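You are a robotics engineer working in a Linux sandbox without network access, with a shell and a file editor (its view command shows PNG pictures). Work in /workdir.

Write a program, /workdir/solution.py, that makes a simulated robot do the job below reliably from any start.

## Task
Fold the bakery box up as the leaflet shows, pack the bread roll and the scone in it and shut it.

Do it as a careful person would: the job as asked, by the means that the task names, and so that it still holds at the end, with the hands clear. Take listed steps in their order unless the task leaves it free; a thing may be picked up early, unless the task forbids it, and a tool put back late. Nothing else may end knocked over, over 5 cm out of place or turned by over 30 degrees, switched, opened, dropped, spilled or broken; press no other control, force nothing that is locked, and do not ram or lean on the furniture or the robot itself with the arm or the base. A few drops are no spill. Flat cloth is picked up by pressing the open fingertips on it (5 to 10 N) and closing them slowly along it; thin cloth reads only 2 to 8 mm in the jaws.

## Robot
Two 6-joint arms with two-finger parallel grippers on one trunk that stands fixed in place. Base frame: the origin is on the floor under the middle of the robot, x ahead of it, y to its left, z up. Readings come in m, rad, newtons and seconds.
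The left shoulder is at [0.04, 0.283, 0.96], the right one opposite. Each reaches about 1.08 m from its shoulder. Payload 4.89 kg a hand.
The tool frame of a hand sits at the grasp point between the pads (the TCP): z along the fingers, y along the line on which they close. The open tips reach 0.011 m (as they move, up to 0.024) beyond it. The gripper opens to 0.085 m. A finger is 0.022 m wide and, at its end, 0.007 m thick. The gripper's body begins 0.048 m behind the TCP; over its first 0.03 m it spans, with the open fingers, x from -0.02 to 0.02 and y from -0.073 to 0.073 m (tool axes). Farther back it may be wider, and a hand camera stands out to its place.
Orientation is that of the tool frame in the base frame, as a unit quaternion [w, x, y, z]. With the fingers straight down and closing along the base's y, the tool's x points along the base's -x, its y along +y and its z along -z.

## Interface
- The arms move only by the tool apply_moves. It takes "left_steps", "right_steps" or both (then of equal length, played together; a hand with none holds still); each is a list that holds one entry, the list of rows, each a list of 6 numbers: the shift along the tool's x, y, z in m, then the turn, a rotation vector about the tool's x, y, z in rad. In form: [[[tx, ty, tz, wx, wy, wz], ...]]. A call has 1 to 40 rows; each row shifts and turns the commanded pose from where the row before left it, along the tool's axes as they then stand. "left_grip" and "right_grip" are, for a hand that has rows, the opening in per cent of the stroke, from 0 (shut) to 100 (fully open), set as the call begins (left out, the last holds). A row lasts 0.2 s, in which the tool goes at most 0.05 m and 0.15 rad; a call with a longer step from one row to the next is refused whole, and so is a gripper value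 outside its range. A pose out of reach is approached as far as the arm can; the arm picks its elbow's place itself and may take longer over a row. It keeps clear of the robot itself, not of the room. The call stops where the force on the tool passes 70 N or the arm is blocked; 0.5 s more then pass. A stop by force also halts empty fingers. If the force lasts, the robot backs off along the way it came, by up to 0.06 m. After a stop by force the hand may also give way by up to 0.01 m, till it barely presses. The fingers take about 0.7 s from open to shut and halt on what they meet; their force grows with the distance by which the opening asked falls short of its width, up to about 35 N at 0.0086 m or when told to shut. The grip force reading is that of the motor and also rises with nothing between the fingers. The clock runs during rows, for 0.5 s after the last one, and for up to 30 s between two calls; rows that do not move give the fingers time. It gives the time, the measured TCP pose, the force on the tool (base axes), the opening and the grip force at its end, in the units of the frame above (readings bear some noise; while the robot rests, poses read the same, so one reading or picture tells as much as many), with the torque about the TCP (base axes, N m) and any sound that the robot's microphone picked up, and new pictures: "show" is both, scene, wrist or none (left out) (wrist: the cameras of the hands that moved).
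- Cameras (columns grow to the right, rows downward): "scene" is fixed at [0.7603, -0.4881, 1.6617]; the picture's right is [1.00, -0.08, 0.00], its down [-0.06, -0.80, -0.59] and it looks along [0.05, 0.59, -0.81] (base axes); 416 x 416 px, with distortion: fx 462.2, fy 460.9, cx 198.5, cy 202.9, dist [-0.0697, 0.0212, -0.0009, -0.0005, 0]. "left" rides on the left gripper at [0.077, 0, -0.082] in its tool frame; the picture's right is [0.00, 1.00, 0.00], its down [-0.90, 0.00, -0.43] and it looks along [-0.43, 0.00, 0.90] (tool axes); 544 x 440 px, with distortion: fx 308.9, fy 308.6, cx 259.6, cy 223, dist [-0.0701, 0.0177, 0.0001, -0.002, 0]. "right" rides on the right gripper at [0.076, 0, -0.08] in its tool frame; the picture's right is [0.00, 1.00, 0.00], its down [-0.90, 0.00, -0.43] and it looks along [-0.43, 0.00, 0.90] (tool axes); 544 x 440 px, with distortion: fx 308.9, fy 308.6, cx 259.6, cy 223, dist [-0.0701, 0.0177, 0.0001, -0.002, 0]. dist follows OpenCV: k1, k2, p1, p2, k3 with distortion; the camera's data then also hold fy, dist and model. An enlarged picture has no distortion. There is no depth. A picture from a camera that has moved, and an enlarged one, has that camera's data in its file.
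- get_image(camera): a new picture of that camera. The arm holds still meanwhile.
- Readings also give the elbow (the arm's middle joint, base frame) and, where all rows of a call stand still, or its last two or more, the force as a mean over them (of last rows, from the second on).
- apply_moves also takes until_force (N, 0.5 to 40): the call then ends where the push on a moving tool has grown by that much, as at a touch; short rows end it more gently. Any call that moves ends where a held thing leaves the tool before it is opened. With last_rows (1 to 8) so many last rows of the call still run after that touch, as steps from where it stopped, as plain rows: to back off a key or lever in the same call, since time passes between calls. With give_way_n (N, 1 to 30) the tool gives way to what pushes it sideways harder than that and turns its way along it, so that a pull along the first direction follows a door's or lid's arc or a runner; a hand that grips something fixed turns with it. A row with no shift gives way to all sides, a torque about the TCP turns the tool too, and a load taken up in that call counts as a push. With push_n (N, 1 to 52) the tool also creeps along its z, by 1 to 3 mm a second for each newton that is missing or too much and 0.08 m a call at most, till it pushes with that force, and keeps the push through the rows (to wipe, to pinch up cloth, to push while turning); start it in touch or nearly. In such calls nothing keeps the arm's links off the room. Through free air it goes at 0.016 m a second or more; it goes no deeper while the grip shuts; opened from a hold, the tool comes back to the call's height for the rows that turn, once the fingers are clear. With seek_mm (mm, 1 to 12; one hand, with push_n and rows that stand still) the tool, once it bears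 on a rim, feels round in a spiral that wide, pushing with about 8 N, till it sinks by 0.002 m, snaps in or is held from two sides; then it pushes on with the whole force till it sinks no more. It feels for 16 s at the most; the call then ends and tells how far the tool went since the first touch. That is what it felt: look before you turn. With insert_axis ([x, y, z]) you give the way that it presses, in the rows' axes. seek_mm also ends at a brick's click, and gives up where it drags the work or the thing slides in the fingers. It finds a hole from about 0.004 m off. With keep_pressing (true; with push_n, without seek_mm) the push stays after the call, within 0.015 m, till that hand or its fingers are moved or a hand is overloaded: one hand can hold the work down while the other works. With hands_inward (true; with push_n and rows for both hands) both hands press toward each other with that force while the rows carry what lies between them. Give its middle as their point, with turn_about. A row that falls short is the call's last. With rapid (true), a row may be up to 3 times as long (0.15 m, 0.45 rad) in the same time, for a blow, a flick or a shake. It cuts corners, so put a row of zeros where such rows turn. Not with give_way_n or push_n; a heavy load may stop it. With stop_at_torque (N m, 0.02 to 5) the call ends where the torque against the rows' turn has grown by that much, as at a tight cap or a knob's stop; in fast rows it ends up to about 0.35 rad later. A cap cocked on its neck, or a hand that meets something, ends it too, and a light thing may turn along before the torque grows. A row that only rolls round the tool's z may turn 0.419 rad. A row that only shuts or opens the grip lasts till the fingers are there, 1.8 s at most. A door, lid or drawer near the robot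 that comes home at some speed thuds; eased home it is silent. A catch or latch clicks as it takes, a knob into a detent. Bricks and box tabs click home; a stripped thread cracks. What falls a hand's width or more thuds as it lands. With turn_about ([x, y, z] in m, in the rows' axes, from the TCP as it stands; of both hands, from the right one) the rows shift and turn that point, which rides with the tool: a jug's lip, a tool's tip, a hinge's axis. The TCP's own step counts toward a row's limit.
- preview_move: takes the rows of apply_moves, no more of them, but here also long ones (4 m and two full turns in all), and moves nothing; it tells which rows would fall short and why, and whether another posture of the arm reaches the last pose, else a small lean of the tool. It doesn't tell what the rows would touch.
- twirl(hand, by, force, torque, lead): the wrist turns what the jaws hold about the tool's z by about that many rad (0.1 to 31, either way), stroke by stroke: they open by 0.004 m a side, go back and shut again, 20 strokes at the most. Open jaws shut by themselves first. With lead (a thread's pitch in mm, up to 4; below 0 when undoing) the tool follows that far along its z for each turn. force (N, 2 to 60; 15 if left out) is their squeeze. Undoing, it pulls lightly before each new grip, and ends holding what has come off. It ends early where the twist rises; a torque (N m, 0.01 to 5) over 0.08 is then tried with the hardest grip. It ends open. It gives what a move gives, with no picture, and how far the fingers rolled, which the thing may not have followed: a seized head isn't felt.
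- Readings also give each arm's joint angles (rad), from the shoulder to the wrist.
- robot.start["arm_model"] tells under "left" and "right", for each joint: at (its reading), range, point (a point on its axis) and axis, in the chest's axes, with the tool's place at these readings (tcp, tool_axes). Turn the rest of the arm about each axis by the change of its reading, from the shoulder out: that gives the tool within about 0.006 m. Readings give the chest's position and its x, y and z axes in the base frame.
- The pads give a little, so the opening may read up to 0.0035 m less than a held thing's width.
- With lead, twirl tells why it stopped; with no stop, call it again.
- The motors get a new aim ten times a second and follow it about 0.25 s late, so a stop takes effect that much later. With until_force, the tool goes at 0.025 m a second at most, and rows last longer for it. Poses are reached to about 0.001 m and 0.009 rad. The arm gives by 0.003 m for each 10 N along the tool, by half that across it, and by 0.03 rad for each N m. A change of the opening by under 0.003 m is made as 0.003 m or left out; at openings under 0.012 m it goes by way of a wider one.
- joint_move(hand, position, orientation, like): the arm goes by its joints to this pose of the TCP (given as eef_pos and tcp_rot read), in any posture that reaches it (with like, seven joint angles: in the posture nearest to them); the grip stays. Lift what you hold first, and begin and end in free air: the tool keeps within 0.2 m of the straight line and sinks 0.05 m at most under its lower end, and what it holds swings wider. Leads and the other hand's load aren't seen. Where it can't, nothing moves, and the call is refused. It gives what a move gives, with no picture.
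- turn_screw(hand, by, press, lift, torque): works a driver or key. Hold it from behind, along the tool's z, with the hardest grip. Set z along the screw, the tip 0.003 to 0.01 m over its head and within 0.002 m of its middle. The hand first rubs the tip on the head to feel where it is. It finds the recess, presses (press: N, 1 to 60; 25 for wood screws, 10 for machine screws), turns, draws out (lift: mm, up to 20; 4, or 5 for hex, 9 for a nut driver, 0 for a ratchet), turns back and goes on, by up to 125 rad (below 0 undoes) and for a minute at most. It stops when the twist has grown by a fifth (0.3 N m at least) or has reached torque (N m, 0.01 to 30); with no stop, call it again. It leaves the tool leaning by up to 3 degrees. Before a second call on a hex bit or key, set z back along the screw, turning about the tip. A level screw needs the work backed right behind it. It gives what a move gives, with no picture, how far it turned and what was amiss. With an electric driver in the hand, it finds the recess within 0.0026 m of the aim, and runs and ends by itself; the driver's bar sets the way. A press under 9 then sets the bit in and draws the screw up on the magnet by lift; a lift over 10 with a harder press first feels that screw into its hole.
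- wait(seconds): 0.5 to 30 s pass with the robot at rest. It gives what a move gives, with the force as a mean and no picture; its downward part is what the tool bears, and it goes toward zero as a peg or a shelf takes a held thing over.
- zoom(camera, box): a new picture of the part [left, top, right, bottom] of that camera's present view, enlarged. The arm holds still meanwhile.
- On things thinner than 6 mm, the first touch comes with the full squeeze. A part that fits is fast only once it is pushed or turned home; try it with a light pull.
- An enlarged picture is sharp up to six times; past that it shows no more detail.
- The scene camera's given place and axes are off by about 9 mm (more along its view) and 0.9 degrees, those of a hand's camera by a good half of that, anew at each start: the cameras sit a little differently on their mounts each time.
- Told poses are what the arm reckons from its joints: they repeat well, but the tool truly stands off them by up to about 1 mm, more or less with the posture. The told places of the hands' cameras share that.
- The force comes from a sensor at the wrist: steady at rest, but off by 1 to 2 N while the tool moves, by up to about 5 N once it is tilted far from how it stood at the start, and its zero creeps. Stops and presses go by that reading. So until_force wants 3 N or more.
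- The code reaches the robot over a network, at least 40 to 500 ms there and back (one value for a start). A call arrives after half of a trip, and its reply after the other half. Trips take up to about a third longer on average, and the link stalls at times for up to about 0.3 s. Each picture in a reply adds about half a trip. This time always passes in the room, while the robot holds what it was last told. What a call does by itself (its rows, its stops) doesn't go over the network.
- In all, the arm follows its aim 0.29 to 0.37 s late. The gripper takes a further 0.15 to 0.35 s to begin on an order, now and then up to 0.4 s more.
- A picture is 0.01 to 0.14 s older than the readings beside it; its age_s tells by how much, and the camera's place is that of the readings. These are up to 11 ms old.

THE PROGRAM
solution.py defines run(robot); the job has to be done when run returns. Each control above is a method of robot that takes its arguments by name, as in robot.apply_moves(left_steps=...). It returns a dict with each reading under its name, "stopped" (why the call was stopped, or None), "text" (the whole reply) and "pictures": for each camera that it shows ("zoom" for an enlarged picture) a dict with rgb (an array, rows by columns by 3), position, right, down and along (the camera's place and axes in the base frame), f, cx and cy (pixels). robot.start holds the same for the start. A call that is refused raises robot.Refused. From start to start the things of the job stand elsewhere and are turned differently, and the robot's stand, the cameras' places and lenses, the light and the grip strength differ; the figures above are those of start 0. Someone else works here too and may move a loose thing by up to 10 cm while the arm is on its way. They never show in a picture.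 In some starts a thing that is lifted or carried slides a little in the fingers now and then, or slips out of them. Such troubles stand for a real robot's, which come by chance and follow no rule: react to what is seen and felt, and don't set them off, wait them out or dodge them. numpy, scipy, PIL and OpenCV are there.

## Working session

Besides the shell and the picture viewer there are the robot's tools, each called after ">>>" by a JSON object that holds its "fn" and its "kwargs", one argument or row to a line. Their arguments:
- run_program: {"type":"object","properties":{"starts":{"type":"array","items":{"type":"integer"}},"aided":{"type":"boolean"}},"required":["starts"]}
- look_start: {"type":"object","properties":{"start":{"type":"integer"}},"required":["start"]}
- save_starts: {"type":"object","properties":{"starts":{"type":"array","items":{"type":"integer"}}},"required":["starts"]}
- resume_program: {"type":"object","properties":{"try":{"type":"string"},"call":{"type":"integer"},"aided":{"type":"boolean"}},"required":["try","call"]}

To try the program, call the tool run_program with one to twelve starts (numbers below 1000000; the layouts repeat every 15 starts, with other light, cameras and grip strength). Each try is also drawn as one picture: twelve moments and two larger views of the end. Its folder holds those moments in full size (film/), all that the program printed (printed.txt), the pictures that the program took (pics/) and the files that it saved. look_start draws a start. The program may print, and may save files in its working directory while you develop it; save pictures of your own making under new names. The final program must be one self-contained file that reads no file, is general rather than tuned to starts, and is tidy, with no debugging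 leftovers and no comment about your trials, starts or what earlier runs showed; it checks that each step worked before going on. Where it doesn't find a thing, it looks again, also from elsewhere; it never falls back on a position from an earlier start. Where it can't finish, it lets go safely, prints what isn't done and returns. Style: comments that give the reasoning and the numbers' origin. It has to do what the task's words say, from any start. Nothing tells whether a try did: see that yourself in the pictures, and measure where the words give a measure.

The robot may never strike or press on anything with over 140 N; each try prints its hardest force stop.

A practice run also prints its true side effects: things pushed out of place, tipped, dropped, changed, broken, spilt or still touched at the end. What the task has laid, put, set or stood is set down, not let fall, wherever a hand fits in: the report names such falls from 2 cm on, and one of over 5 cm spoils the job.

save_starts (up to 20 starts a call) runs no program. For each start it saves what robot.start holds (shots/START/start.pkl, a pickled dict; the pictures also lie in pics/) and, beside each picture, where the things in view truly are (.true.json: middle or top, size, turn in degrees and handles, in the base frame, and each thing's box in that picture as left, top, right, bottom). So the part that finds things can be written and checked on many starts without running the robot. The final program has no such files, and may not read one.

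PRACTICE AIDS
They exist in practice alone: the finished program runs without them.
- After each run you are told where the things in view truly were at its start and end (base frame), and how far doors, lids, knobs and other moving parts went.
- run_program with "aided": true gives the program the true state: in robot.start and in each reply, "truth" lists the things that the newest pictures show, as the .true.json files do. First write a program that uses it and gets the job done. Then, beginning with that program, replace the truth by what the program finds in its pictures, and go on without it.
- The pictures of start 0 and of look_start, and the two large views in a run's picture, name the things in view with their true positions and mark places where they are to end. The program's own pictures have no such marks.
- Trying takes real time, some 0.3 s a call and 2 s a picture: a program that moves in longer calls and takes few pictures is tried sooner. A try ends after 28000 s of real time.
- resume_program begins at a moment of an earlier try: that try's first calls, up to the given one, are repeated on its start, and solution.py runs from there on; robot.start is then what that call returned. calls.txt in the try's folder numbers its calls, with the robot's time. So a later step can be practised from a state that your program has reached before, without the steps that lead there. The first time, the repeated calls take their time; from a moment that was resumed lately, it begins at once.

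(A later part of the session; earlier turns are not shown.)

```bash
cd /workdir && wc -l src/*.py dev/*.py && cat mk.sh && cat dev/cfg.py
```

```text
   182 src/a_geometry.py
   181 src/b_robot.py
   340 src/c_vision.py
   212 src/d_poses.py
   817 src/e_job.py
    10 src/f_run.py
     4 dev/cfg.py
   124 dev/chk.py
    36 dev/e1.py
    18 dev/e2.py
    25 dev/e3.py
    19 dev/e4.py
    16 dev/e5.py
    25 dev/e6.py
    21 dev/e7.py
    60 dev/geo.py
    98 dev/hooks.py
   141 dev/lib.py
    25 dev/main.py
    45 dev/mock.py
    78 dev/mock2.py
   172 dev/ops.py
    32 dev/over.py
   125 dev/rt.py
    39 dev/sitescan.py
    26 dev/tv.py
  2871 total
#!/bin/bash
# ./mk.sh        -> development build (with hooks);  ./mk.sh final -> the plain program
cd /workdir
if [ "$1" = final ]; then cat src/[a-f]_*.py > solution.py; else
cat src/[a-e]_*.py > solution.py
J=$(cat src/[a-d]_*.py | wc -l); H=$(wc -l < solution.py)
echo "JOB_LINE, HOOK_LINE = $J, $H" >> solution.py
sed -e '/^exec(open(.\/workdir\/dev\/cfg.py/{r dev/cfg.py
d}' -e '/^exec(open(.\/workdir\/dev\/over.py/{r dev/over.py
d}' dev/hooks.py >> solution.py; fi
python3 -c "import solution" && echo built
LAST=7
def sprung(J,S):
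    J.hands.rise(RIGHT,105); J.hands.rise(LEFT,110); J.hands.wait(3); J.angles.update(side_angles(RIGHT,52,110)); J.check(RIGHT,*UPRIGHT,*side_angles(RIGHT,0,0))
RESUMES={520:('050/130',None),560:('050/130',sprung)}
```

```bash
cd /workdir && cat src/a_geometry.py src/b_robot.py
```

```text
"""Fold the bakery box, pack the bread roll and the scone in it and shut it.

Lengths are in mm and angles in degrees. The box frame has its origin on the
table under the middle of the box's floor, X to the box's right, Y toward the
lid and Z up. A hand is LEFT or RIGHT, which is also the sign of X on its side,
so that one routine serves both sides.

Flat card can't be pinched off a table, so the blank is drawn to the table's
front edge, where a finger gets under it. A crease keeps only about 0.6 of the
angle at which it is held, so each panel is bent well past square and held
there for some seconds before the next one is started.
"""
from collections import Counter
from functools import partial

import cv2
import numpy as np
from scipy.optimize import least_squares
from scipy.spatial.distance import cdist
from scipy.spatial.transform import Rotation

LEFT, RIGHT = -1, 1
NAME = {LEFT: 'left', RIGHT: 'right'}
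DEG = np.pi / 180
X, Y, Z = np.eye(3)


class Trouble(Exception):
    """The job can't go on; the text says why."""


# ---------------------------------------------------------------- rigid motions

def unit(v):
    return np.asarray(v, float) / np.linalg.norm(v)


def pose(p=(0, 0, 0), R=np.eye(3)):
    T = np.eye(4)
    T[:3, :3], T[:3, 3] = R, p
    return T


def rot(axis, angle):
    return cv2.Rodrigues(unit(axis) * angle * DEG)[0]


def hinge(point, axis, angle):
    R = rot(axis, angle)
    return pose(point - R @ point, R)


def flat_pose(x, y, z, yaw):
    return pose((x, y, z), rot(Z, yaw))


def yaw_of(T):
    return np.arctan2(T[1, 0], T[0, 0]) / DEG


def inv(T):
    return pose(-T[:3, :3].T @ T[:3, 3], T[:3, :3].T)


def carry(T, points):
    return np.asarray(points, float) @ T[:3, :3].T + T[:3, 3]


def shift(T, x=0, y=0, z=0):
    return pose((x, y, z)) @ T


def back_off(T, distance):
    """The tool pose T, drawn back along its fingers."""
    return T @ pose((0, 0, -distance))


def axes(z, x):
    """The rotation with this z axis and its x axis as near to x as may be."""
    z = unit(z)
    x = unit(x - z * np.dot(x, z))
    return np.stack([x, np.cross(z, x), z], 1)


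def turn_between(A, B):
    return Rotation.from_matrix(A[:3, :3].T @ B[:3, :3]).as_rotvec()


def blend(A, B, t):
    return pose(A[:3, 3] * (1 - t) + B[:3, 3] * t, A[:3, :3] @ cv2.Rodrigues(turn_between(A, B) * t)[0])


def gap(A, B):
    """Distance and angle between two poses."""
    return np.linalg.norm(A[:3, 3] - B[:3, 3]), np.linalg.norm(turn_between(A, B)) / DEG


# -------------------------------------------------------------------- the blank

CARD = 1.5      # thickness of the card
WALL = 54       # height of the walls
LID_Y = 105.1   # crease between back wall and lid, on the flat blank
FLAP_Y = 204.9  # crease between lid and tuck flap
INNER_X = 139.5  # crease where a side's inner wall begins


def blank_panels():
    """Name -> (parent, point on the crease, its direction, outline), traced
    from a picture of the flat blank. Parents come before their children; the
    panels that exist on both sides are named (kind, side)."""
    def whole(half):
        return half + [(-x, y) for x, y in half[::-1]]

    panels = {
        'floor': (None, None, None, whole([(80.7, -51), (80.7, 51)])),
        'front': ('floor', -51 * Y, -X, whole([(0.1, -94), (7.8, -97.2), (11, -105), (78.4, -105), (78.4, -51)])),
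        'back': ('floor', 51 * Y, X, whole([(78.4, 51), (78.4, LID_Y)])),
        'lid': ('back', LID_Y * Y, X, whole([(72.6, LID_Y), (72.6, FLAP_Y)])),
        'flap': ('lid', FLAP_Y * Y, X, whole([(68, FLAP_Y), (68, 232.7), (65.5, 242.7), (58, 250), (48, 252.7)]))}
    ear = [(78.4, 53.3), (121, 53.3), (125, 57), (125, 87.7), (100, 102), (78.4, 103.3)]
    for side in (LEFT, RIGHT):
        for kind, parent, outline in (
                ('front ear', 'front', [(x, -y) for x, y in ear]),
                ('back ear', 'back', ear),
                ('outer', 'floor', [(80.7, -52), (134.7, -52), (134.7, 52), (80.7, 52)]),
                ('top', ('outer', side), [(134.7, -49), (INNER_X, -49), (INNER_X, 49), (134.7, 49)]),
                ('inner', ('top', side), [(INNER_X, -48.7), (191.3, -45.8), (191.3, 45.8), (INNER_X, 48.7)]),
                ('wing', 'lid', [(72.6, 106.5), (81, 108.6), (88, 112), (95.7, 118), (106, 129.7), (118, 148.5),
                                 (118, 183.3), (72.6, 199)])):
            panels[kind, side] = (parent, side * outline[0][0] * X, -side * Y, [(side * x, y) for x, y in outline])
    return panels


PANELS = blank_panels()
OUTLINE = {name: np.c_[panel[3], np.zeros(len(panel[3]))] for name, panel in PANELS.items()}


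def folded(angles):
    """Where each panel's flat coordinates lie in the box frame (z = 0 is the
    middle of the card, the outer face is below), for these crease angles."""
    place = {'floor': pose(CARD / 2 * Z)}
    for name, (parent, point, axis, _) in PANELS.items():
        if parent:
            place[name] = place[parent] @ hinge(point, axis, angles.get(name, 0))
    return place


def side_angles(side, outer, roll):
    """A side wall stood up by `outer`, its inner wall rolled over by `roll`."""
    return {('outer', side): outer, ('top', side): roll / 2, ('inner', side): roll / 2}


# ------------------------------------------------------------------ the fingers

def tip_length(opening):
    """How far the tips reach beyond the TCP; the fingers swing on an arc."""
    return np.interp(opening, [0, 17, 34, 51, 68, 85], [24.2, 24.6, 23.4, 21, 17.2, 11.1])


def tip(point, R, opening=0, at=(0, 0, 0)):
    """Tool pose that puts the spot `at` of the fingertips' plane on `point`."""
    return pose(point - R @ (at + tip_length(opening) * Z), R)


def lean(side, body, camera=-Y):
    """Tool axes with the gripper's body lying toward `body` from the tips and
    its camera toward `camera`; both are given for the right side."""
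    mirror = np.array([side, 1, 1])
    return axes(-mirror * body, mirror * camera)


def touch(panel, spot, R, opening=0, fingers=(-1, 1), clear=0):
    """Tool pose whose fingertip meets the outer face of a panel, over the flat
    point `spot`. A tip is 22 x 7 mm and thickens to 13 mm from 6 mm up."""
    corners = np.array([(a * x, f * (opening / 2 + y), z) for f in fingers for a in (-1, 1)
                        for x, y, z in ((11, 0, 0), (11, 7, 0), (7, 13, -6))])
    middle = np.mean(fingers) * (opening / 2 + 3.5) * Y
    depth = ((corners - middle) @ R.T @ panel[:3, 2]).max()
    return tip(carry(panel, [*spot, -CARD / 2 - depth - clear]), R, opening, middle)


DOWN = lean(RIGHT, Z)  # fingers down, closing along X, camera on the side away from the lid


# --------------------------------------------------------------------- the arms

class Arm:
    """Kinematics of one arm, to judge poses before they are asked for."""
    JOINTS = [0, 1, 3, 4, 5, 6]  # the readings' third joint is fixed

    def __init__(self, start, hand):
        model, chest = start['arm_model'][NAME[hand]], np.array(start['chest position'])
        self.home, self.range = (np.array(model[key])[self.JOINTS] for key in ('at', 'range'))
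        self.points = (np.array(model['point'])[self.JOINTS] + chest) * 1000
        self.axes = np.array([unit(axis) for axis in np.array(model['axis'])[self.JOINTS]])
        self.tool = pose((model['tcp'] + chest) * 1000, axes(model['tool_axes'][2], np.array(model['tool_axes'][0])))

    def forward(self, q):
        """The tool's pose, and the joints' places and axes, at the angles q."""
        M, points, directions = np.eye(4), [], []
        for point, axis, angle in zip(self.points, self.axes, q - self.home):
            M = M @ hinge(point, axis, angle / DEG)
            points.append(carry(M, point))
            directions.append(M[:3, :3] @ axis)
        return M @ self.tool, np.array(points), np.array(directions)

    def solve(self, T):
        """Joint angles for a tool pose in the arm's starting posture, and what
        is missed (mm, with a turn counted at a lever of 300 mm)."""
        q = self.home.copy()
        for _ in range(40):
            now, points, directions = self.forward(q)
            miss = np.r_[T[:3, 3] - now[:3, 3], 300 * now[:3, :3] @ turn_between(now, T)]
            if np.linalg.norm(miss) < 0.2:
                break
            J = np.r_[np.cross(directions, now[:3, 3] - points).T, 300 * directions.T]
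            step = J.T @ np.linalg.solve(J @ J.T + 100 * np.eye(6), miss)
            q += step * min(1, 0.5 / np.abs(step).max())
            q[:5] = np.clip(q[:5], *self.range[:5].T)
            q[5] = (q[5] + np.pi) % (2 * np.pi) - np.pi
        return q, np.linalg.norm(miss)

    def strain(self, T, walls=()):
        """0 for a comfortable pose, about 1 for one on the verge of failing:
        the elbow nearly straight or folded, the wrist near its end or its
        singular posture, or the forearm near the trunk or a wall."""
        q, miss = self.solve(T)
        if miss > 1:
            return 10
        points = self.forward(q)[1][2:]
        # The robot keeps its wrists about 70 mm from the part of its trunk at x < 160, z < 780.
        trunk = np.hypot(np.maximum(points[:, 0] - 160, 0), np.maximum(points[:, 2] - 780, 0)).min()
        # The links and their housings reach 45 mm from the joints.
        room = min((offset - (points @ normal).max() - 45 for normal, offset in walls), default=np.inf)
        # At an elbow bend of 159 degrees the wrist meets the shoulder.
        over = [(40 - q[2] / DEG) / 25, (q[2] / DEG - 149) / 9, (abs(q[5]) / DEG - 155) / 18,
                (0.55 - abs(np.sin(q[4]))) / 0.3, (110 - trunk) / 45, (60 - room) / 45]
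        return np.sum(np.maximum(over, 0) ** 2)


class Hands:
    """Moves the hands through poses given in `frame` (the box's pose in the
    base frame) and keeps track of what they were last told."""

    def __init__(self, robot):
        self.robot = robot
        self.reading = robot.start
        self.arm = {hand: Arm(robot.start, hand) for hand in NAME}
        self.frame = np.eye(4)
        self.told = {hand: self.measured(hand) for hand in NAME}
        self.clicks = 0

    def note(self, reply):
        if 'left_eef_pos' in reply:
            self.reading = reply
        self.clicks += 'click' in str(reply.get('heard'))
        return reply

    def measured(self, hand):
        w, x, y, z = self.reading[NAME[hand] + '_tcp_rot']
        return pose(np.array(self.reading[NAME[hand] + '_eef_pos']) * 1000,
                    Rotation.from_quat([x, y, z, w]).as_matrix())

    def at(self, hand):
        return inv(self.frame) @ self.measured(hand)

    def aim(self, hand):
        return inv(self.frame) @ self.told[hand]

    def force(self, hand):
        key = NAME[hand] + '_mean force'
        return self.frame[:3, :3].T @ self.reading.get(key, self.reading[NAME[hand] + '_contact_force'])

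    def opening(self, hand):
        return self.reading[NAME[hand] + '_gripper_width'] * 1000

    def squeeze(self, hand):
        return self.reading[NAME[hand] + '_finger_force']

    def wait(self, seconds):
        self.note(self.robot.wait(seconds=seconds))

    def rows(self, paths, step, turn):
        """The hands' paths, cut into rows of at most `step` and `turn` that
        pass the waypoints together."""
        rows = {hand: [self.told[hand]] for hand in paths}
        for i in range(max(map(len, paths.values()))):
            legs = {hand: (rows[hand][-1], path[min(i, len(path) - 1)]) for hand, path in paths.items()}
            count = int(max(np.max(np.divide(gap(*leg), (step, turn))) for leg in legs.values()) + 0.999) or 1
            for hand, leg in legs.items():
                rows[hand] += [blend(*leg, (k + 1) / count) for k in range(count)]
        return {hand: poses[1:] for hand, poses in rows.items()}

    def together(self, paths, step=40, turn=7.5, grips=None, rest=0, until=None, carrying=False):
        """Play {hand: poses}, then stand still for `rest` rows. Returns False
        where the move ends early, at a touch of `until` N or because what is
        being carried is lost."""
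        paths = {hand: [self.frame @ T for T in path] for hand, path in paths.items()}
        rows = {hand: poses + poses[-1:] * rest for hand, poses in self.rows(paths, step, turn).items()}
        hitches = 0
        while any(rows.values()):
            call = {'until_force': until} if until else {}
            for hand, poses in rows.items():
                steps = [inv(A) @ B for A, B in zip([self.told[hand]] + poses, poses[:40])]
                call[NAME[hand] + '_steps'] = [[[*map(float, S[:3, 3] / 1000), *map(float, turn_between(np.eye(4), S))]
                                                for S in steps]]
                if grips and hand in grips:
                    call[NAME[hand] + '_grip'] = float(np.clip(grips[hand] / 0.85, 0, 100))
                self.told[hand] = poses[:40][-1]
            stopped, grips = self.note(self.robot.apply_moves(**call))['stopped'], None
            if not stopped:
                rows = {hand: poses[40:] for hand, poses in rows.items()}
                continue
            # A stop sets both hands' aims to where they stand.
            meant, self.told = self.told, {hand: self.measured(hand) for hand in NAME}
            let_go = 'left the tool' in stopped
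            if (let_go and carrying) or (until and 'as much as was asked' in stopped):
                return False
            hitches += 1
            if not let_go or hitches > 3:
                raise Trouble(stopped)
            # Card that leaves the fingertips stops the call as well. That is meant to
            # happen, so go on from there, with the other hand pressing as before.
            done = int(stopped.split('row ')[1].split()[0]) - 1
            rows = self.rows({hand: rows[hand][done:] if hand in rows else [meant[hand]] for hand in NAME},
                             step + 1, turn + 0.5)
        for hand in paths:
            distance, angle = gap(self.measured(hand), self.told[hand])
            if distance > 3 + np.linalg.norm(self.force(hand)) / 2 or angle > 10:
                self.told[hand] = self.measured(hand)  # an arm that falls short takes its aim with it
            if distance > 25 or angle > 10:
                raise Trouble(f'the {NAME[hand]} hand falls {distance:.0f} mm short of a pose')
        return True

    def go(self, hand, *path, grip=None, **how):
        return self.together({hand: path}, grips=None if grip is None else {hand: grip}, **how)

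    def grip(self, hand, opening, **how):
        return self.go(hand, self.aim(hand), grip=opening, rest=5, **how)

    def rise(self, hand, height):
        if self.aim(hand)[2, 3] < height - 1:
            self.go(hand, shift(self.aim(hand), z=height - self.aim(hand)[2, 3]))

    def travel(self, hand, goal, **how):
        """Straight through free air. The tool turns as it would if the joints
        went evenly, so that the wrist never has to pass its end."""
        arm, start = self.arm[hand], self.aim(hand)
        q0 = np.array(self.reading[NAME[hand] + '_joint angles'])[Arm.JOINTS]
        q1, miss = arm.solve(self.frame @ goal)
        if miss > 1:
            raise Trouble(f'a pose is out of the {NAME[hand]} arm\'s reach')
        count = int(np.abs(q1 - q0)[3:].max() / 0.5) + 1
        path = [pose(blend(start, goal, t)[:3, 3], self.frame[:3, :3].T @ arm.forward(q0 + (q1 - q0) * t)[0][:3, :3])
                for t in np.arange(1, count) / count]
        return self.go(hand, *path, goal, **how)

    def reach(self, hand, goal, height, **how):
        """Up to `height`, across and down to the goal."""
        self.rise(hand, height)
        self.travel(hand, shift(goal, z=max(0, height - goal[2, 3])), **how)
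        if goal[2, 3] < height:
            self.go(hand, goal)
```

```bash
cd /workdir && cat src/c_vision.py
```

```text
# ----------------------------------------------------------------------- seeing

CAMERA = pose((77, 0, -82), axes((-0.43, 0, 0.9), Y))  # a hand's camera in its tool frame, as specified


def eye(target, distance, heading, slant):
    """Tool pose whose camera sees `target` from `distance`, along a line that is
    `slant` off the vertical toward `heading`. The fingers hide the lower third
    of the picture, so the target is put 8 degrees above its middle."""
    sight = rot(Z, heading) @ rot(Y, -slant) @ -Z
    return pose(target - distance * sight, rot(Z, heading) @ rot(Y, -slant - 8) @ axes(-Z, Y)) @ inv(CAMERA)


class View:
    """A picture from a hand's camera. Colours are taken as logs of ratios, so
    that the light's strength drops out and its cast only shifts them. In
    `warm` (red/blue) card and floor lie about 0.45 below the table's wood; in
    `red` (red/green) a baked crust lies above everything else."""

    def __init__(self, picture, opening, mount):
        self.told = pose(np.array(picture['position']) * 1000, axes(picture['along'], np.array(picture['right'])))
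        self.mount = mount
        self.K = np.array([[picture['f'], 0, picture['cx']], [0, picture['fy'], picture['cy']], [0, 0, 1]])
        self.dist = np.array(picture['dist'], float)
        r, g, b = cv2.split(np.log(cv2.GaussianBlur(picture['rgb'].astype(np.float32), (0, 0), 0.7) + 4))
        self.warm, self.red, self.light = r - b, r - g, (r + g + b) / 3
        self.tone = cv2.merge([self.light, self.warm])
        fingers, end = np.zeros(r.shape, np.uint8), tip_length(opening)
        for side in (-1, 1):
            inner, outer = side * opening / 2, side * (opening / 2 + 13)
            for part in ([(x, y, z) for x in (-11, 11) for y in (inner, outer) for z in (end, end - 40)],
                         [(x, y, end - z) for x in (-20, 20) for y, z in ((inner, 38), (outer, 34), (inner / 2, 62),
                                                                          (side * 70, 48), (side * 70, 62))]):
                corners = self.pixels(carry(inv(CAMERA @ mount), part))
                cv2.fillConvexPoly(fingers, cv2.convexHull(corners.astype(np.int32)), 1)
        fingers[-10:] = 1  # the palm
        # The mount's error shifts the fingers by up to 25 pixels, but they are far darker than the rest.
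        away = cv2.distanceTransform(1 - fingers, cv2.DIST_L2, 3)
        dark = (away < 28) & (self.light < np.percentile(self.light, 75) - 0.9)
        self.seen = cv2.erode(np.float32((away > 5) & ~dark), np.ones((7, 7)), borderValue=0)
        warm = self.warm[(self.seen > 0) & (self.light > 3.5)]
        self.wood = np.median(warm[warm > np.percentile(warm, 93) - 0.2])

    @property
    def camera(self):
        return self.told @ self.mount

    def pixels(self, points):
        """Pixels of points given in the camera's frame."""
        x, y = np.moveaxis(np.clip(points[..., :2] / np.maximum(points[..., 2:], 1), -1.6, 1.6), -1, 0)
        k1, k2, p1, p2, k3 = self.dist
        r2 = x * x + y * y
        gain = 1 + r2 * (k1 + r2 * (k2 + r2 * k3))
        x, y = x * gain + 2 * p1 * x * y + p2 * (r2 + 2 * x * x), y * gain + p1 * (r2 + 2 * y * y) + 2 * p2 * x * y
        return np.stack([self.K[0, 0] * x + self.K[0, 2], self.K[1, 1] * y + self.K[1, 2]], -1)

    def project(self, points):
        return self.pixels(carry(inv(self.camera), points))

    def on_level(self, points, z):
        """Where points appear to lie on the level z."""
        origin = self.camera[:3, 3]
        return origin + (points - origin) * (z - origin[2]) / (points[..., 2:] - origin[2])

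    def is_card(self):
        """+1 where it's paler than wood, -1 on wood, 0 where nothing is seen."""
        return np.clip((self.wood - 0.22 - self.warm) / 0.1, -1, 1) * self.seen


def sample(image, pixels):
    values = cv2.remap(image, np.float32(pixels).reshape(len(pixels), -1, 2), None, cv2.INTER_LINEAR)
    return values.reshape(pixels.shape[:-1] + image.shape[2:])


def level_grid(centre, half, cell):
    """Points of a level square, as rows of rising y and columns of rising x."""
    steps = np.arange(-round(half / cell), round(half / cell) + 1) * cell
    x, y = np.meshgrid(steps, steps)
    return np.stack([x, y, 0 * x], -1) + centre


def search_card(views, angles, guess, reach, turns):
    """Coarse search, within `reach` of the pose `guess` and for these turns of
    it, for card just inside the box's silhouette and wood just outside it.
    Returns a score (1 for a whole silhouette) and the pose."""
    cell, half = 4, 320
    centre, place = guess[:3, 3], folded(angles)
    maps = [sample(view.is_card(), view.project(level_grid(centre, half + reach, cell))) for view in views]
    best = (-1, guess)
    for turn in turns:
        box, score = guess @ pose(R=rot(Z, turn)), 0
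        for view, seen in zip(views, maps):
            mask = np.zeros((2 * half // cell + 1,) * 2, np.float32)
            for name, outline in OUTLINE.items():
                corners = view.on_level(carry(box @ place[name], outline), centre[2]) - centre
                cv2.fillPoly(mask, [np.int32((corners[:, :2] + half) / cell * 8)], 1, shift=3)
            band = mask - cv2.GaussianBlur(mask, (0, 0), 12 / cell)
            score = score + cv2.matchTemplate(seen, band / np.abs(band).sum(), cv2.TM_CCORR) / len(views)
        _, peak, _, at = cv2.minMaxLoc(score)
        if peak > best[0]:
            best = (peak, shift(box, *(np.array(at) - round(reach / cell)) * cell))
    return best


def rim_points(spacing=5):
    """Per panel: points along its outline, the outline's direction there, and
    whether they lie on the crease that it hangs by."""
    points = {}
    for name, outline in OUTLINE.items():
        rows = []
        for a, b in zip(outline, np.roll(outline, -1, 0)):
            count = int(np.linalg.norm(b - a) / spacing)
            rows += [(a + (b - a) * (k + 0.5) / count, unit(b - a)) for k in range(count)]
        spots, along = np.array(rows).transpose(1, 0, 2)
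        parent, point, axis, _ = PANELS[name]
        on_crease = np.linalg.norm(np.cross(spots - point, axis), axis=1) < 0.1 if parent else np.zeros(len(spots), bool)
        points[name] = spots, along, on_crease
    return points


RIM = rim_points()


def rim(box, angles, ahead=0):
    place = folded(angles)
    return np.concatenate([carry(box @ place[name], spots + ahead * along) for name, (spots, along, _) in RIM.items()])


def panel_map():
    """The flat blank as a picture of panel numbers, a pixel to the mm, with its origin at (260, 260)."""
    numbers = np.zeros((520, 520), np.uint8)
    for number, outline in enumerate(OUTLINE.values(), 1):
        cv2.fillPoly(numbers, [np.int32((outline[:, :2] + 260) * 8)], number, shift=3)
    return numbers


PANEL_MAP = panel_map()


def contour(view, box, angles):
    """The rim points at which the view has card in front of something farther
    off, or a sharp crease: their numbers, their pixels, the edge's normals in
    the picture, and their weights, which add up to the length drawn."""
    points, ahead, origin = rim(box, angles), rim(box, angles, 1), view.camera[:3, 3]
    across = np.cross(points - origin, ahead - points)
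    across *= 2.5 / np.linalg.norm(across, axis=1, keepdims=True)
    rays = np.stack([points, points - across, points + across]) - origin
    first = np.full(rays.shape[:2], np.inf)
    for number, place in enumerate(folded(angles).values(), 1):
        flat = inv(box @ place)
        start, ways = carry(flat, origin), rays @ flat[:3, :3].T
        shares = np.clip(-start[2] / (ways[..., 2] + 1e-9), 0, 9)
        x, y = np.moveaxis(np.int32(np.clip(start[:2] + shares[..., None] * ways[..., :2] + 260.5, 0, 519)), -1, 0)
        first = np.where((PANEL_MAP[y, x] == number) & (shares > 0), np.minimum(first, shares), first)
    beyond = (first - 1) * np.linalg.norm(rays[0], axis=1)
    pixels = view.project(points)
    normals = (view.project(ahead) - pixels)[:, ::-1] * (1, -1)
    length = np.linalg.norm(normals, axis=1)
    crease = np.concatenate([on_crease & (angles.get(name, 0) > 35) for name, (_, _, on_crease) in RIM.items()])
    # An edge that points at the camera says nothing.
    index = np.flatnonzero((beyond[0] > -3) & (crease | (beyond[1:].max(0) > 10)) & (length > 0.25 * length.mean())
                           & (sample(view.seen, pixels) > 0.99))
    pixels = pixels[index]
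    weights = 1 / np.exp(-cdist(pixels, pixels, 'sqeuclidean') / 24).sum(1)
    return index, pixels, normals[index] / length[index, None], weights


def contrast(view, pixels, normals, offsets):
    """The change of lightness and warmth between successive offsets along the normals."""
    probes = pixels[..., None, :] + np.asarray(offsets)[:, None] * normals[:, None]
    return np.linalg.norm(np.diff(sample(view.tone, probes), axis=-2), axis=-1)


def evidence(view, pixels, normals, weights):
    """Points for the contour where the picture has an edge (0.1 is grain, 0.25 a
    clear edge), less points where it has none."""
    strength = np.clip((contrast(view, pixels, normals, (-2, 0, 2)).sum(-1) - 0.1) / 0.15, 0, 1)
    return ((strength - 0.4) * sample(view.seen, pixels)) @ weights


def find_steps(view, pixels, normals, span):
    """Along each normal, how far off the edge lies, and whether there is one."""
    offsets = np.arange(-span - 2, span + 2.1, 0.5)
    change = contrast(view, pixels, normals, offsets)
    offsets = offsets[1:] - 0.25
    change *= sample(view.seen, pixels[:, None] + offsets[:, None] * normals[:, None]) > 0.99
    step = cv2.blur(change, (5, 1)) * 5
    best = (np.sqrt(step) * (1 - 0.3 * (offsets / span) ** 2) * (np.abs(offsets) < span)).argmax(1)
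    weight = change ** 2 * (np.abs(offsets - offsets[best, None]) < 2.1) + 1e-12
    return weight @ offsets / weight.sum(1), step[np.arange(len(best)), best] > 0.13


WIDE_SPANS = (16, 9, 5, 3, 2)  # pixels searched round after round, from a start that may be 15 mm off


def fit(views, model, scales, spans=WIDE_SPANS[2:]):
    """Adjust the parameters of `model`, which gives (box pose, crease angles)
    and may set the cameras' mounts, till the contour lies on the pictures'
    edges. The parameters start at 0 and are expected within about `scales`."""
    x = np.zeros(len(scales))
    for span in spans:
        matches = []
        for view in views:
            index, pixels, normals, _ = contour(view, *model(x))
            if len(index):
                offsets, found = find_steps(view, pixels, normals, span)
                matches.append((view, index[found], normals[found], (pixels + offsets[:, None] * normals)[found]))

        def misses(x):
            points = rim(*model(x))
            off = [((view.project(points[index]) - edge) * normals).sum(1) for view, index, normals, edge in matches]
            # Points that were matched with some other edge are to count little.
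            return np.concatenate([x / scales] + [miss / (1 + (4 * miss / span) ** 2) ** 0.4 for miss in off])

        x = least_squares(misses, x, x_scale=scales, max_nfev=10).x
    return model(x)


def support(view, box, angles):
    index, *edges = contour(view, box, angles)
    return evidence(view, *edges) if len(index) else 0


def borne_out(view, box, angles):
    """The share of the contour that the picture bears out."""
    return support(view, box, angles) / max(contour(view, box, angles)[3].sum(), 50) + 0.4


def likely_poses(view, box, angles):
    """Starts for a fit: `box` itself, and the three poses within 30 mm and 9 degrees that suit
    the picture best. One start is too few, for a wall's top, its foot and the table's edge
    run side by side and are easily taken for each other."""
    index, _, normals, weights = contour(view, box, angles)
    if len(index) < 20:
        return [box]
    points, moves = rim(np.eye(4), angles)[index], level_grid(0, 30, 3).reshape(-1, 3)
    turned = [box @ pose(R=rot(Z, turn)) for turn in np.arange(-9, 9.1, 1.5)]
    scores = np.array([evidence(view, view.project(carry(T, points) + moves[:, None]), normals, weights)
                       for T in turned])
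    poses = [box]
    for _ in range(3):
        turn, move = np.unravel_index(scores.argmax(), scores.shape)
        poses.append(shift(turned[turn], *moves[move]))
        scores[:, np.linalg.norm(moves - moves[move], axis=1) < 5] = -np.inf
    return poses


def read_box(view, box, angles, moved, fixed):
    """The box's pose and crease angles, from a view and what they are expected to be, and the
    share of the contour that is then borne out. The creases in `moved` may stand at any angle,
    those in `fixed` at no other, and the rest within some degrees."""
    expected, angles = angles, dict(angles)
    free = [name for name in PANELS if name in angles and name not in fixed]

    def model(x):
        return box @ flat_pose(x[0], x[1], 0, x[2]), {**angles, **{
            name: angles[name] + turn for name, turn in zip(free, x[3:])}}

    for _ in range(2):
        for name in [name for name in free if name in moved]:
            angles[name] = max(np.r_[angles[name], -30:120:2.5], key=lambda angle: support(
                view, box, {**angles, name: angle}) - min(abs(angle - expected[name]), 30) / 15)
        box, angles = fit([view], model, np.array([5, 5, 2] + [3] * len(free)))
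    return box, angles, borne_out(view, box, angles)


def find_edge(view, centre):
    """The table's edge that faces the robot, near `centre` on its top, as a
    pose with X along it to the right and Y into the table; None if too little
    of it shows. The camera has to be over the table, lest it see the apron."""
    grid = level_grid(centre, 450, 3)
    pixels = view.project(grid)
    seen = cv2.erode(sample(view.seen, pixels), np.ones((7, 7))) > 0.99
    slope = np.stack(np.gradient(cv2.GaussianBlur(-sample(view.is_card(), pixels), (0, 0), 1))[::-1], -1)
    steep = seen & (np.linalg.norm(slope, axis=2) > 0.2)
    points, slope = grid[steep][:, :2] - centre[:2], slope[steep]
    best = (0, 0, 0)
    for angle in np.arange(-75, 75):  # each step onto wood votes for the lines through it
        normal = rot(Z, angle)[:2, 0]
        votes, bounds = np.histogram(points @ normal, np.arange(-450, 60, 6), weights=slope @ normal)
        best = max(best, (votes.max(), angle, bounds[votes.argmax()] + 3))
    edge = pose(centre, rot(Z, best[1] - 90)) @ pose(best[2] * Y)
    along = np.arange(-450, 450, 4.0)
    for span in (8, 3):
        line = carry(edge, along[:, None] * X)
        pixels = view.project(line)
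        across = view.project(line + edge[:3, 1]) - pixels
        scale = np.linalg.norm(across, axis=1)
        offsets, found = find_steps(view, pixels, across / scale[:, None], span)
        if found.sum() < 30:
            return None
        offsets = (offsets / scale)[found]
        line_fit = least_squares(lambda p: p[0] + p[1] * along[found] / 300 - offsets, [0, 0], loss='cauchy')
        edge = edge @ flat_pose(0, line_fit.x[0], 0, line_fit.x[1] / 300 / DEG)
    return edge if np.sum(np.abs(line_fit.fun) < 1.5) >= 30 else None


def table_ends(views, edge):
    """How far the wood is seen to reach to the left and right along the edge."""
    along = np.arange(-1200, 1200, 10.0)
    strip = carry(edge, np.stack(np.broadcast_arrays(along[:, None], np.arange(20, 200, 10.0), 0), -1))
    wood = np.max([(sample(view.is_card(), view.project(strip)) < -0.5).mean(1) for view in views], 0)
    reached = np.r_[0, along[wood > 0.5]]
    return reached.min(), reached.max()


def find_pastries(view, centre, reach):
    """The round patches of crust within `reach` of `centre`, best first, as they appear on
    that point's level. The pastries are 50 to 60 mm across, and at least 0.06 redder than
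    what lies round them. A little of the lightness is added, since the wood's grain is red
    only where it is dark."""
    cell, crust = 2, view.red + 0.08 * view.light
    grid = level_grid(centre, reach + 44, cell)
    pixels = view.project(grid)
    seen = sample(view.seen, pixels)
    colour = seen * sample(crust, pixels)
    x, y, _ = np.moveaxis(level_grid(0, 44, cell), -1, 0)
    radius, hour = np.hypot(x, y), np.arctan2(y, x) // (30 * DEG) % 12

    def mean(patch, least):
        patch = np.float32(patch) / patch.sum()
        part = cv2.filter2D(seen, -1, patch, borderType=cv2.BORDER_CONSTANT)
        return np.where(part > least, cv2.filter2D(colour, -1, patch) / np.maximum(part, least), -9)

    middle = mean(radius <= 22, 0.9)
    ring = np.array([mean((abs(radius - 35.5) < 5) & (hour == k), 0.5) for k in range(12)])
    # A streak of grain goes on at two opposite sides, a corner of bare table over a third of
    # the ring. The other pastry covers a quarter of it at the most.
    around = np.maximum((ring[:6] + ring[6:]).max(0) / 2, np.sort(ring, 0)[-4])
    wood = np.median(crust[view.is_card() < -0.5])
    score = (middle - around) * (middle > wood + 0.03) * (np.median(ring, 0) > -1)
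    score[np.linalg.norm(grid - centre, axis=2) > reach] = 0
    found = []
    while score.max() > 0.04:
        near = np.linalg.norm(grid - grid[np.unravel_index(score.argmax(), score.shape)], axis=2)
        found.append(grid[(near < 12) & (score > 0.85 * score.max())].mean(0))
        score[near < 42] = 0
    return found
```

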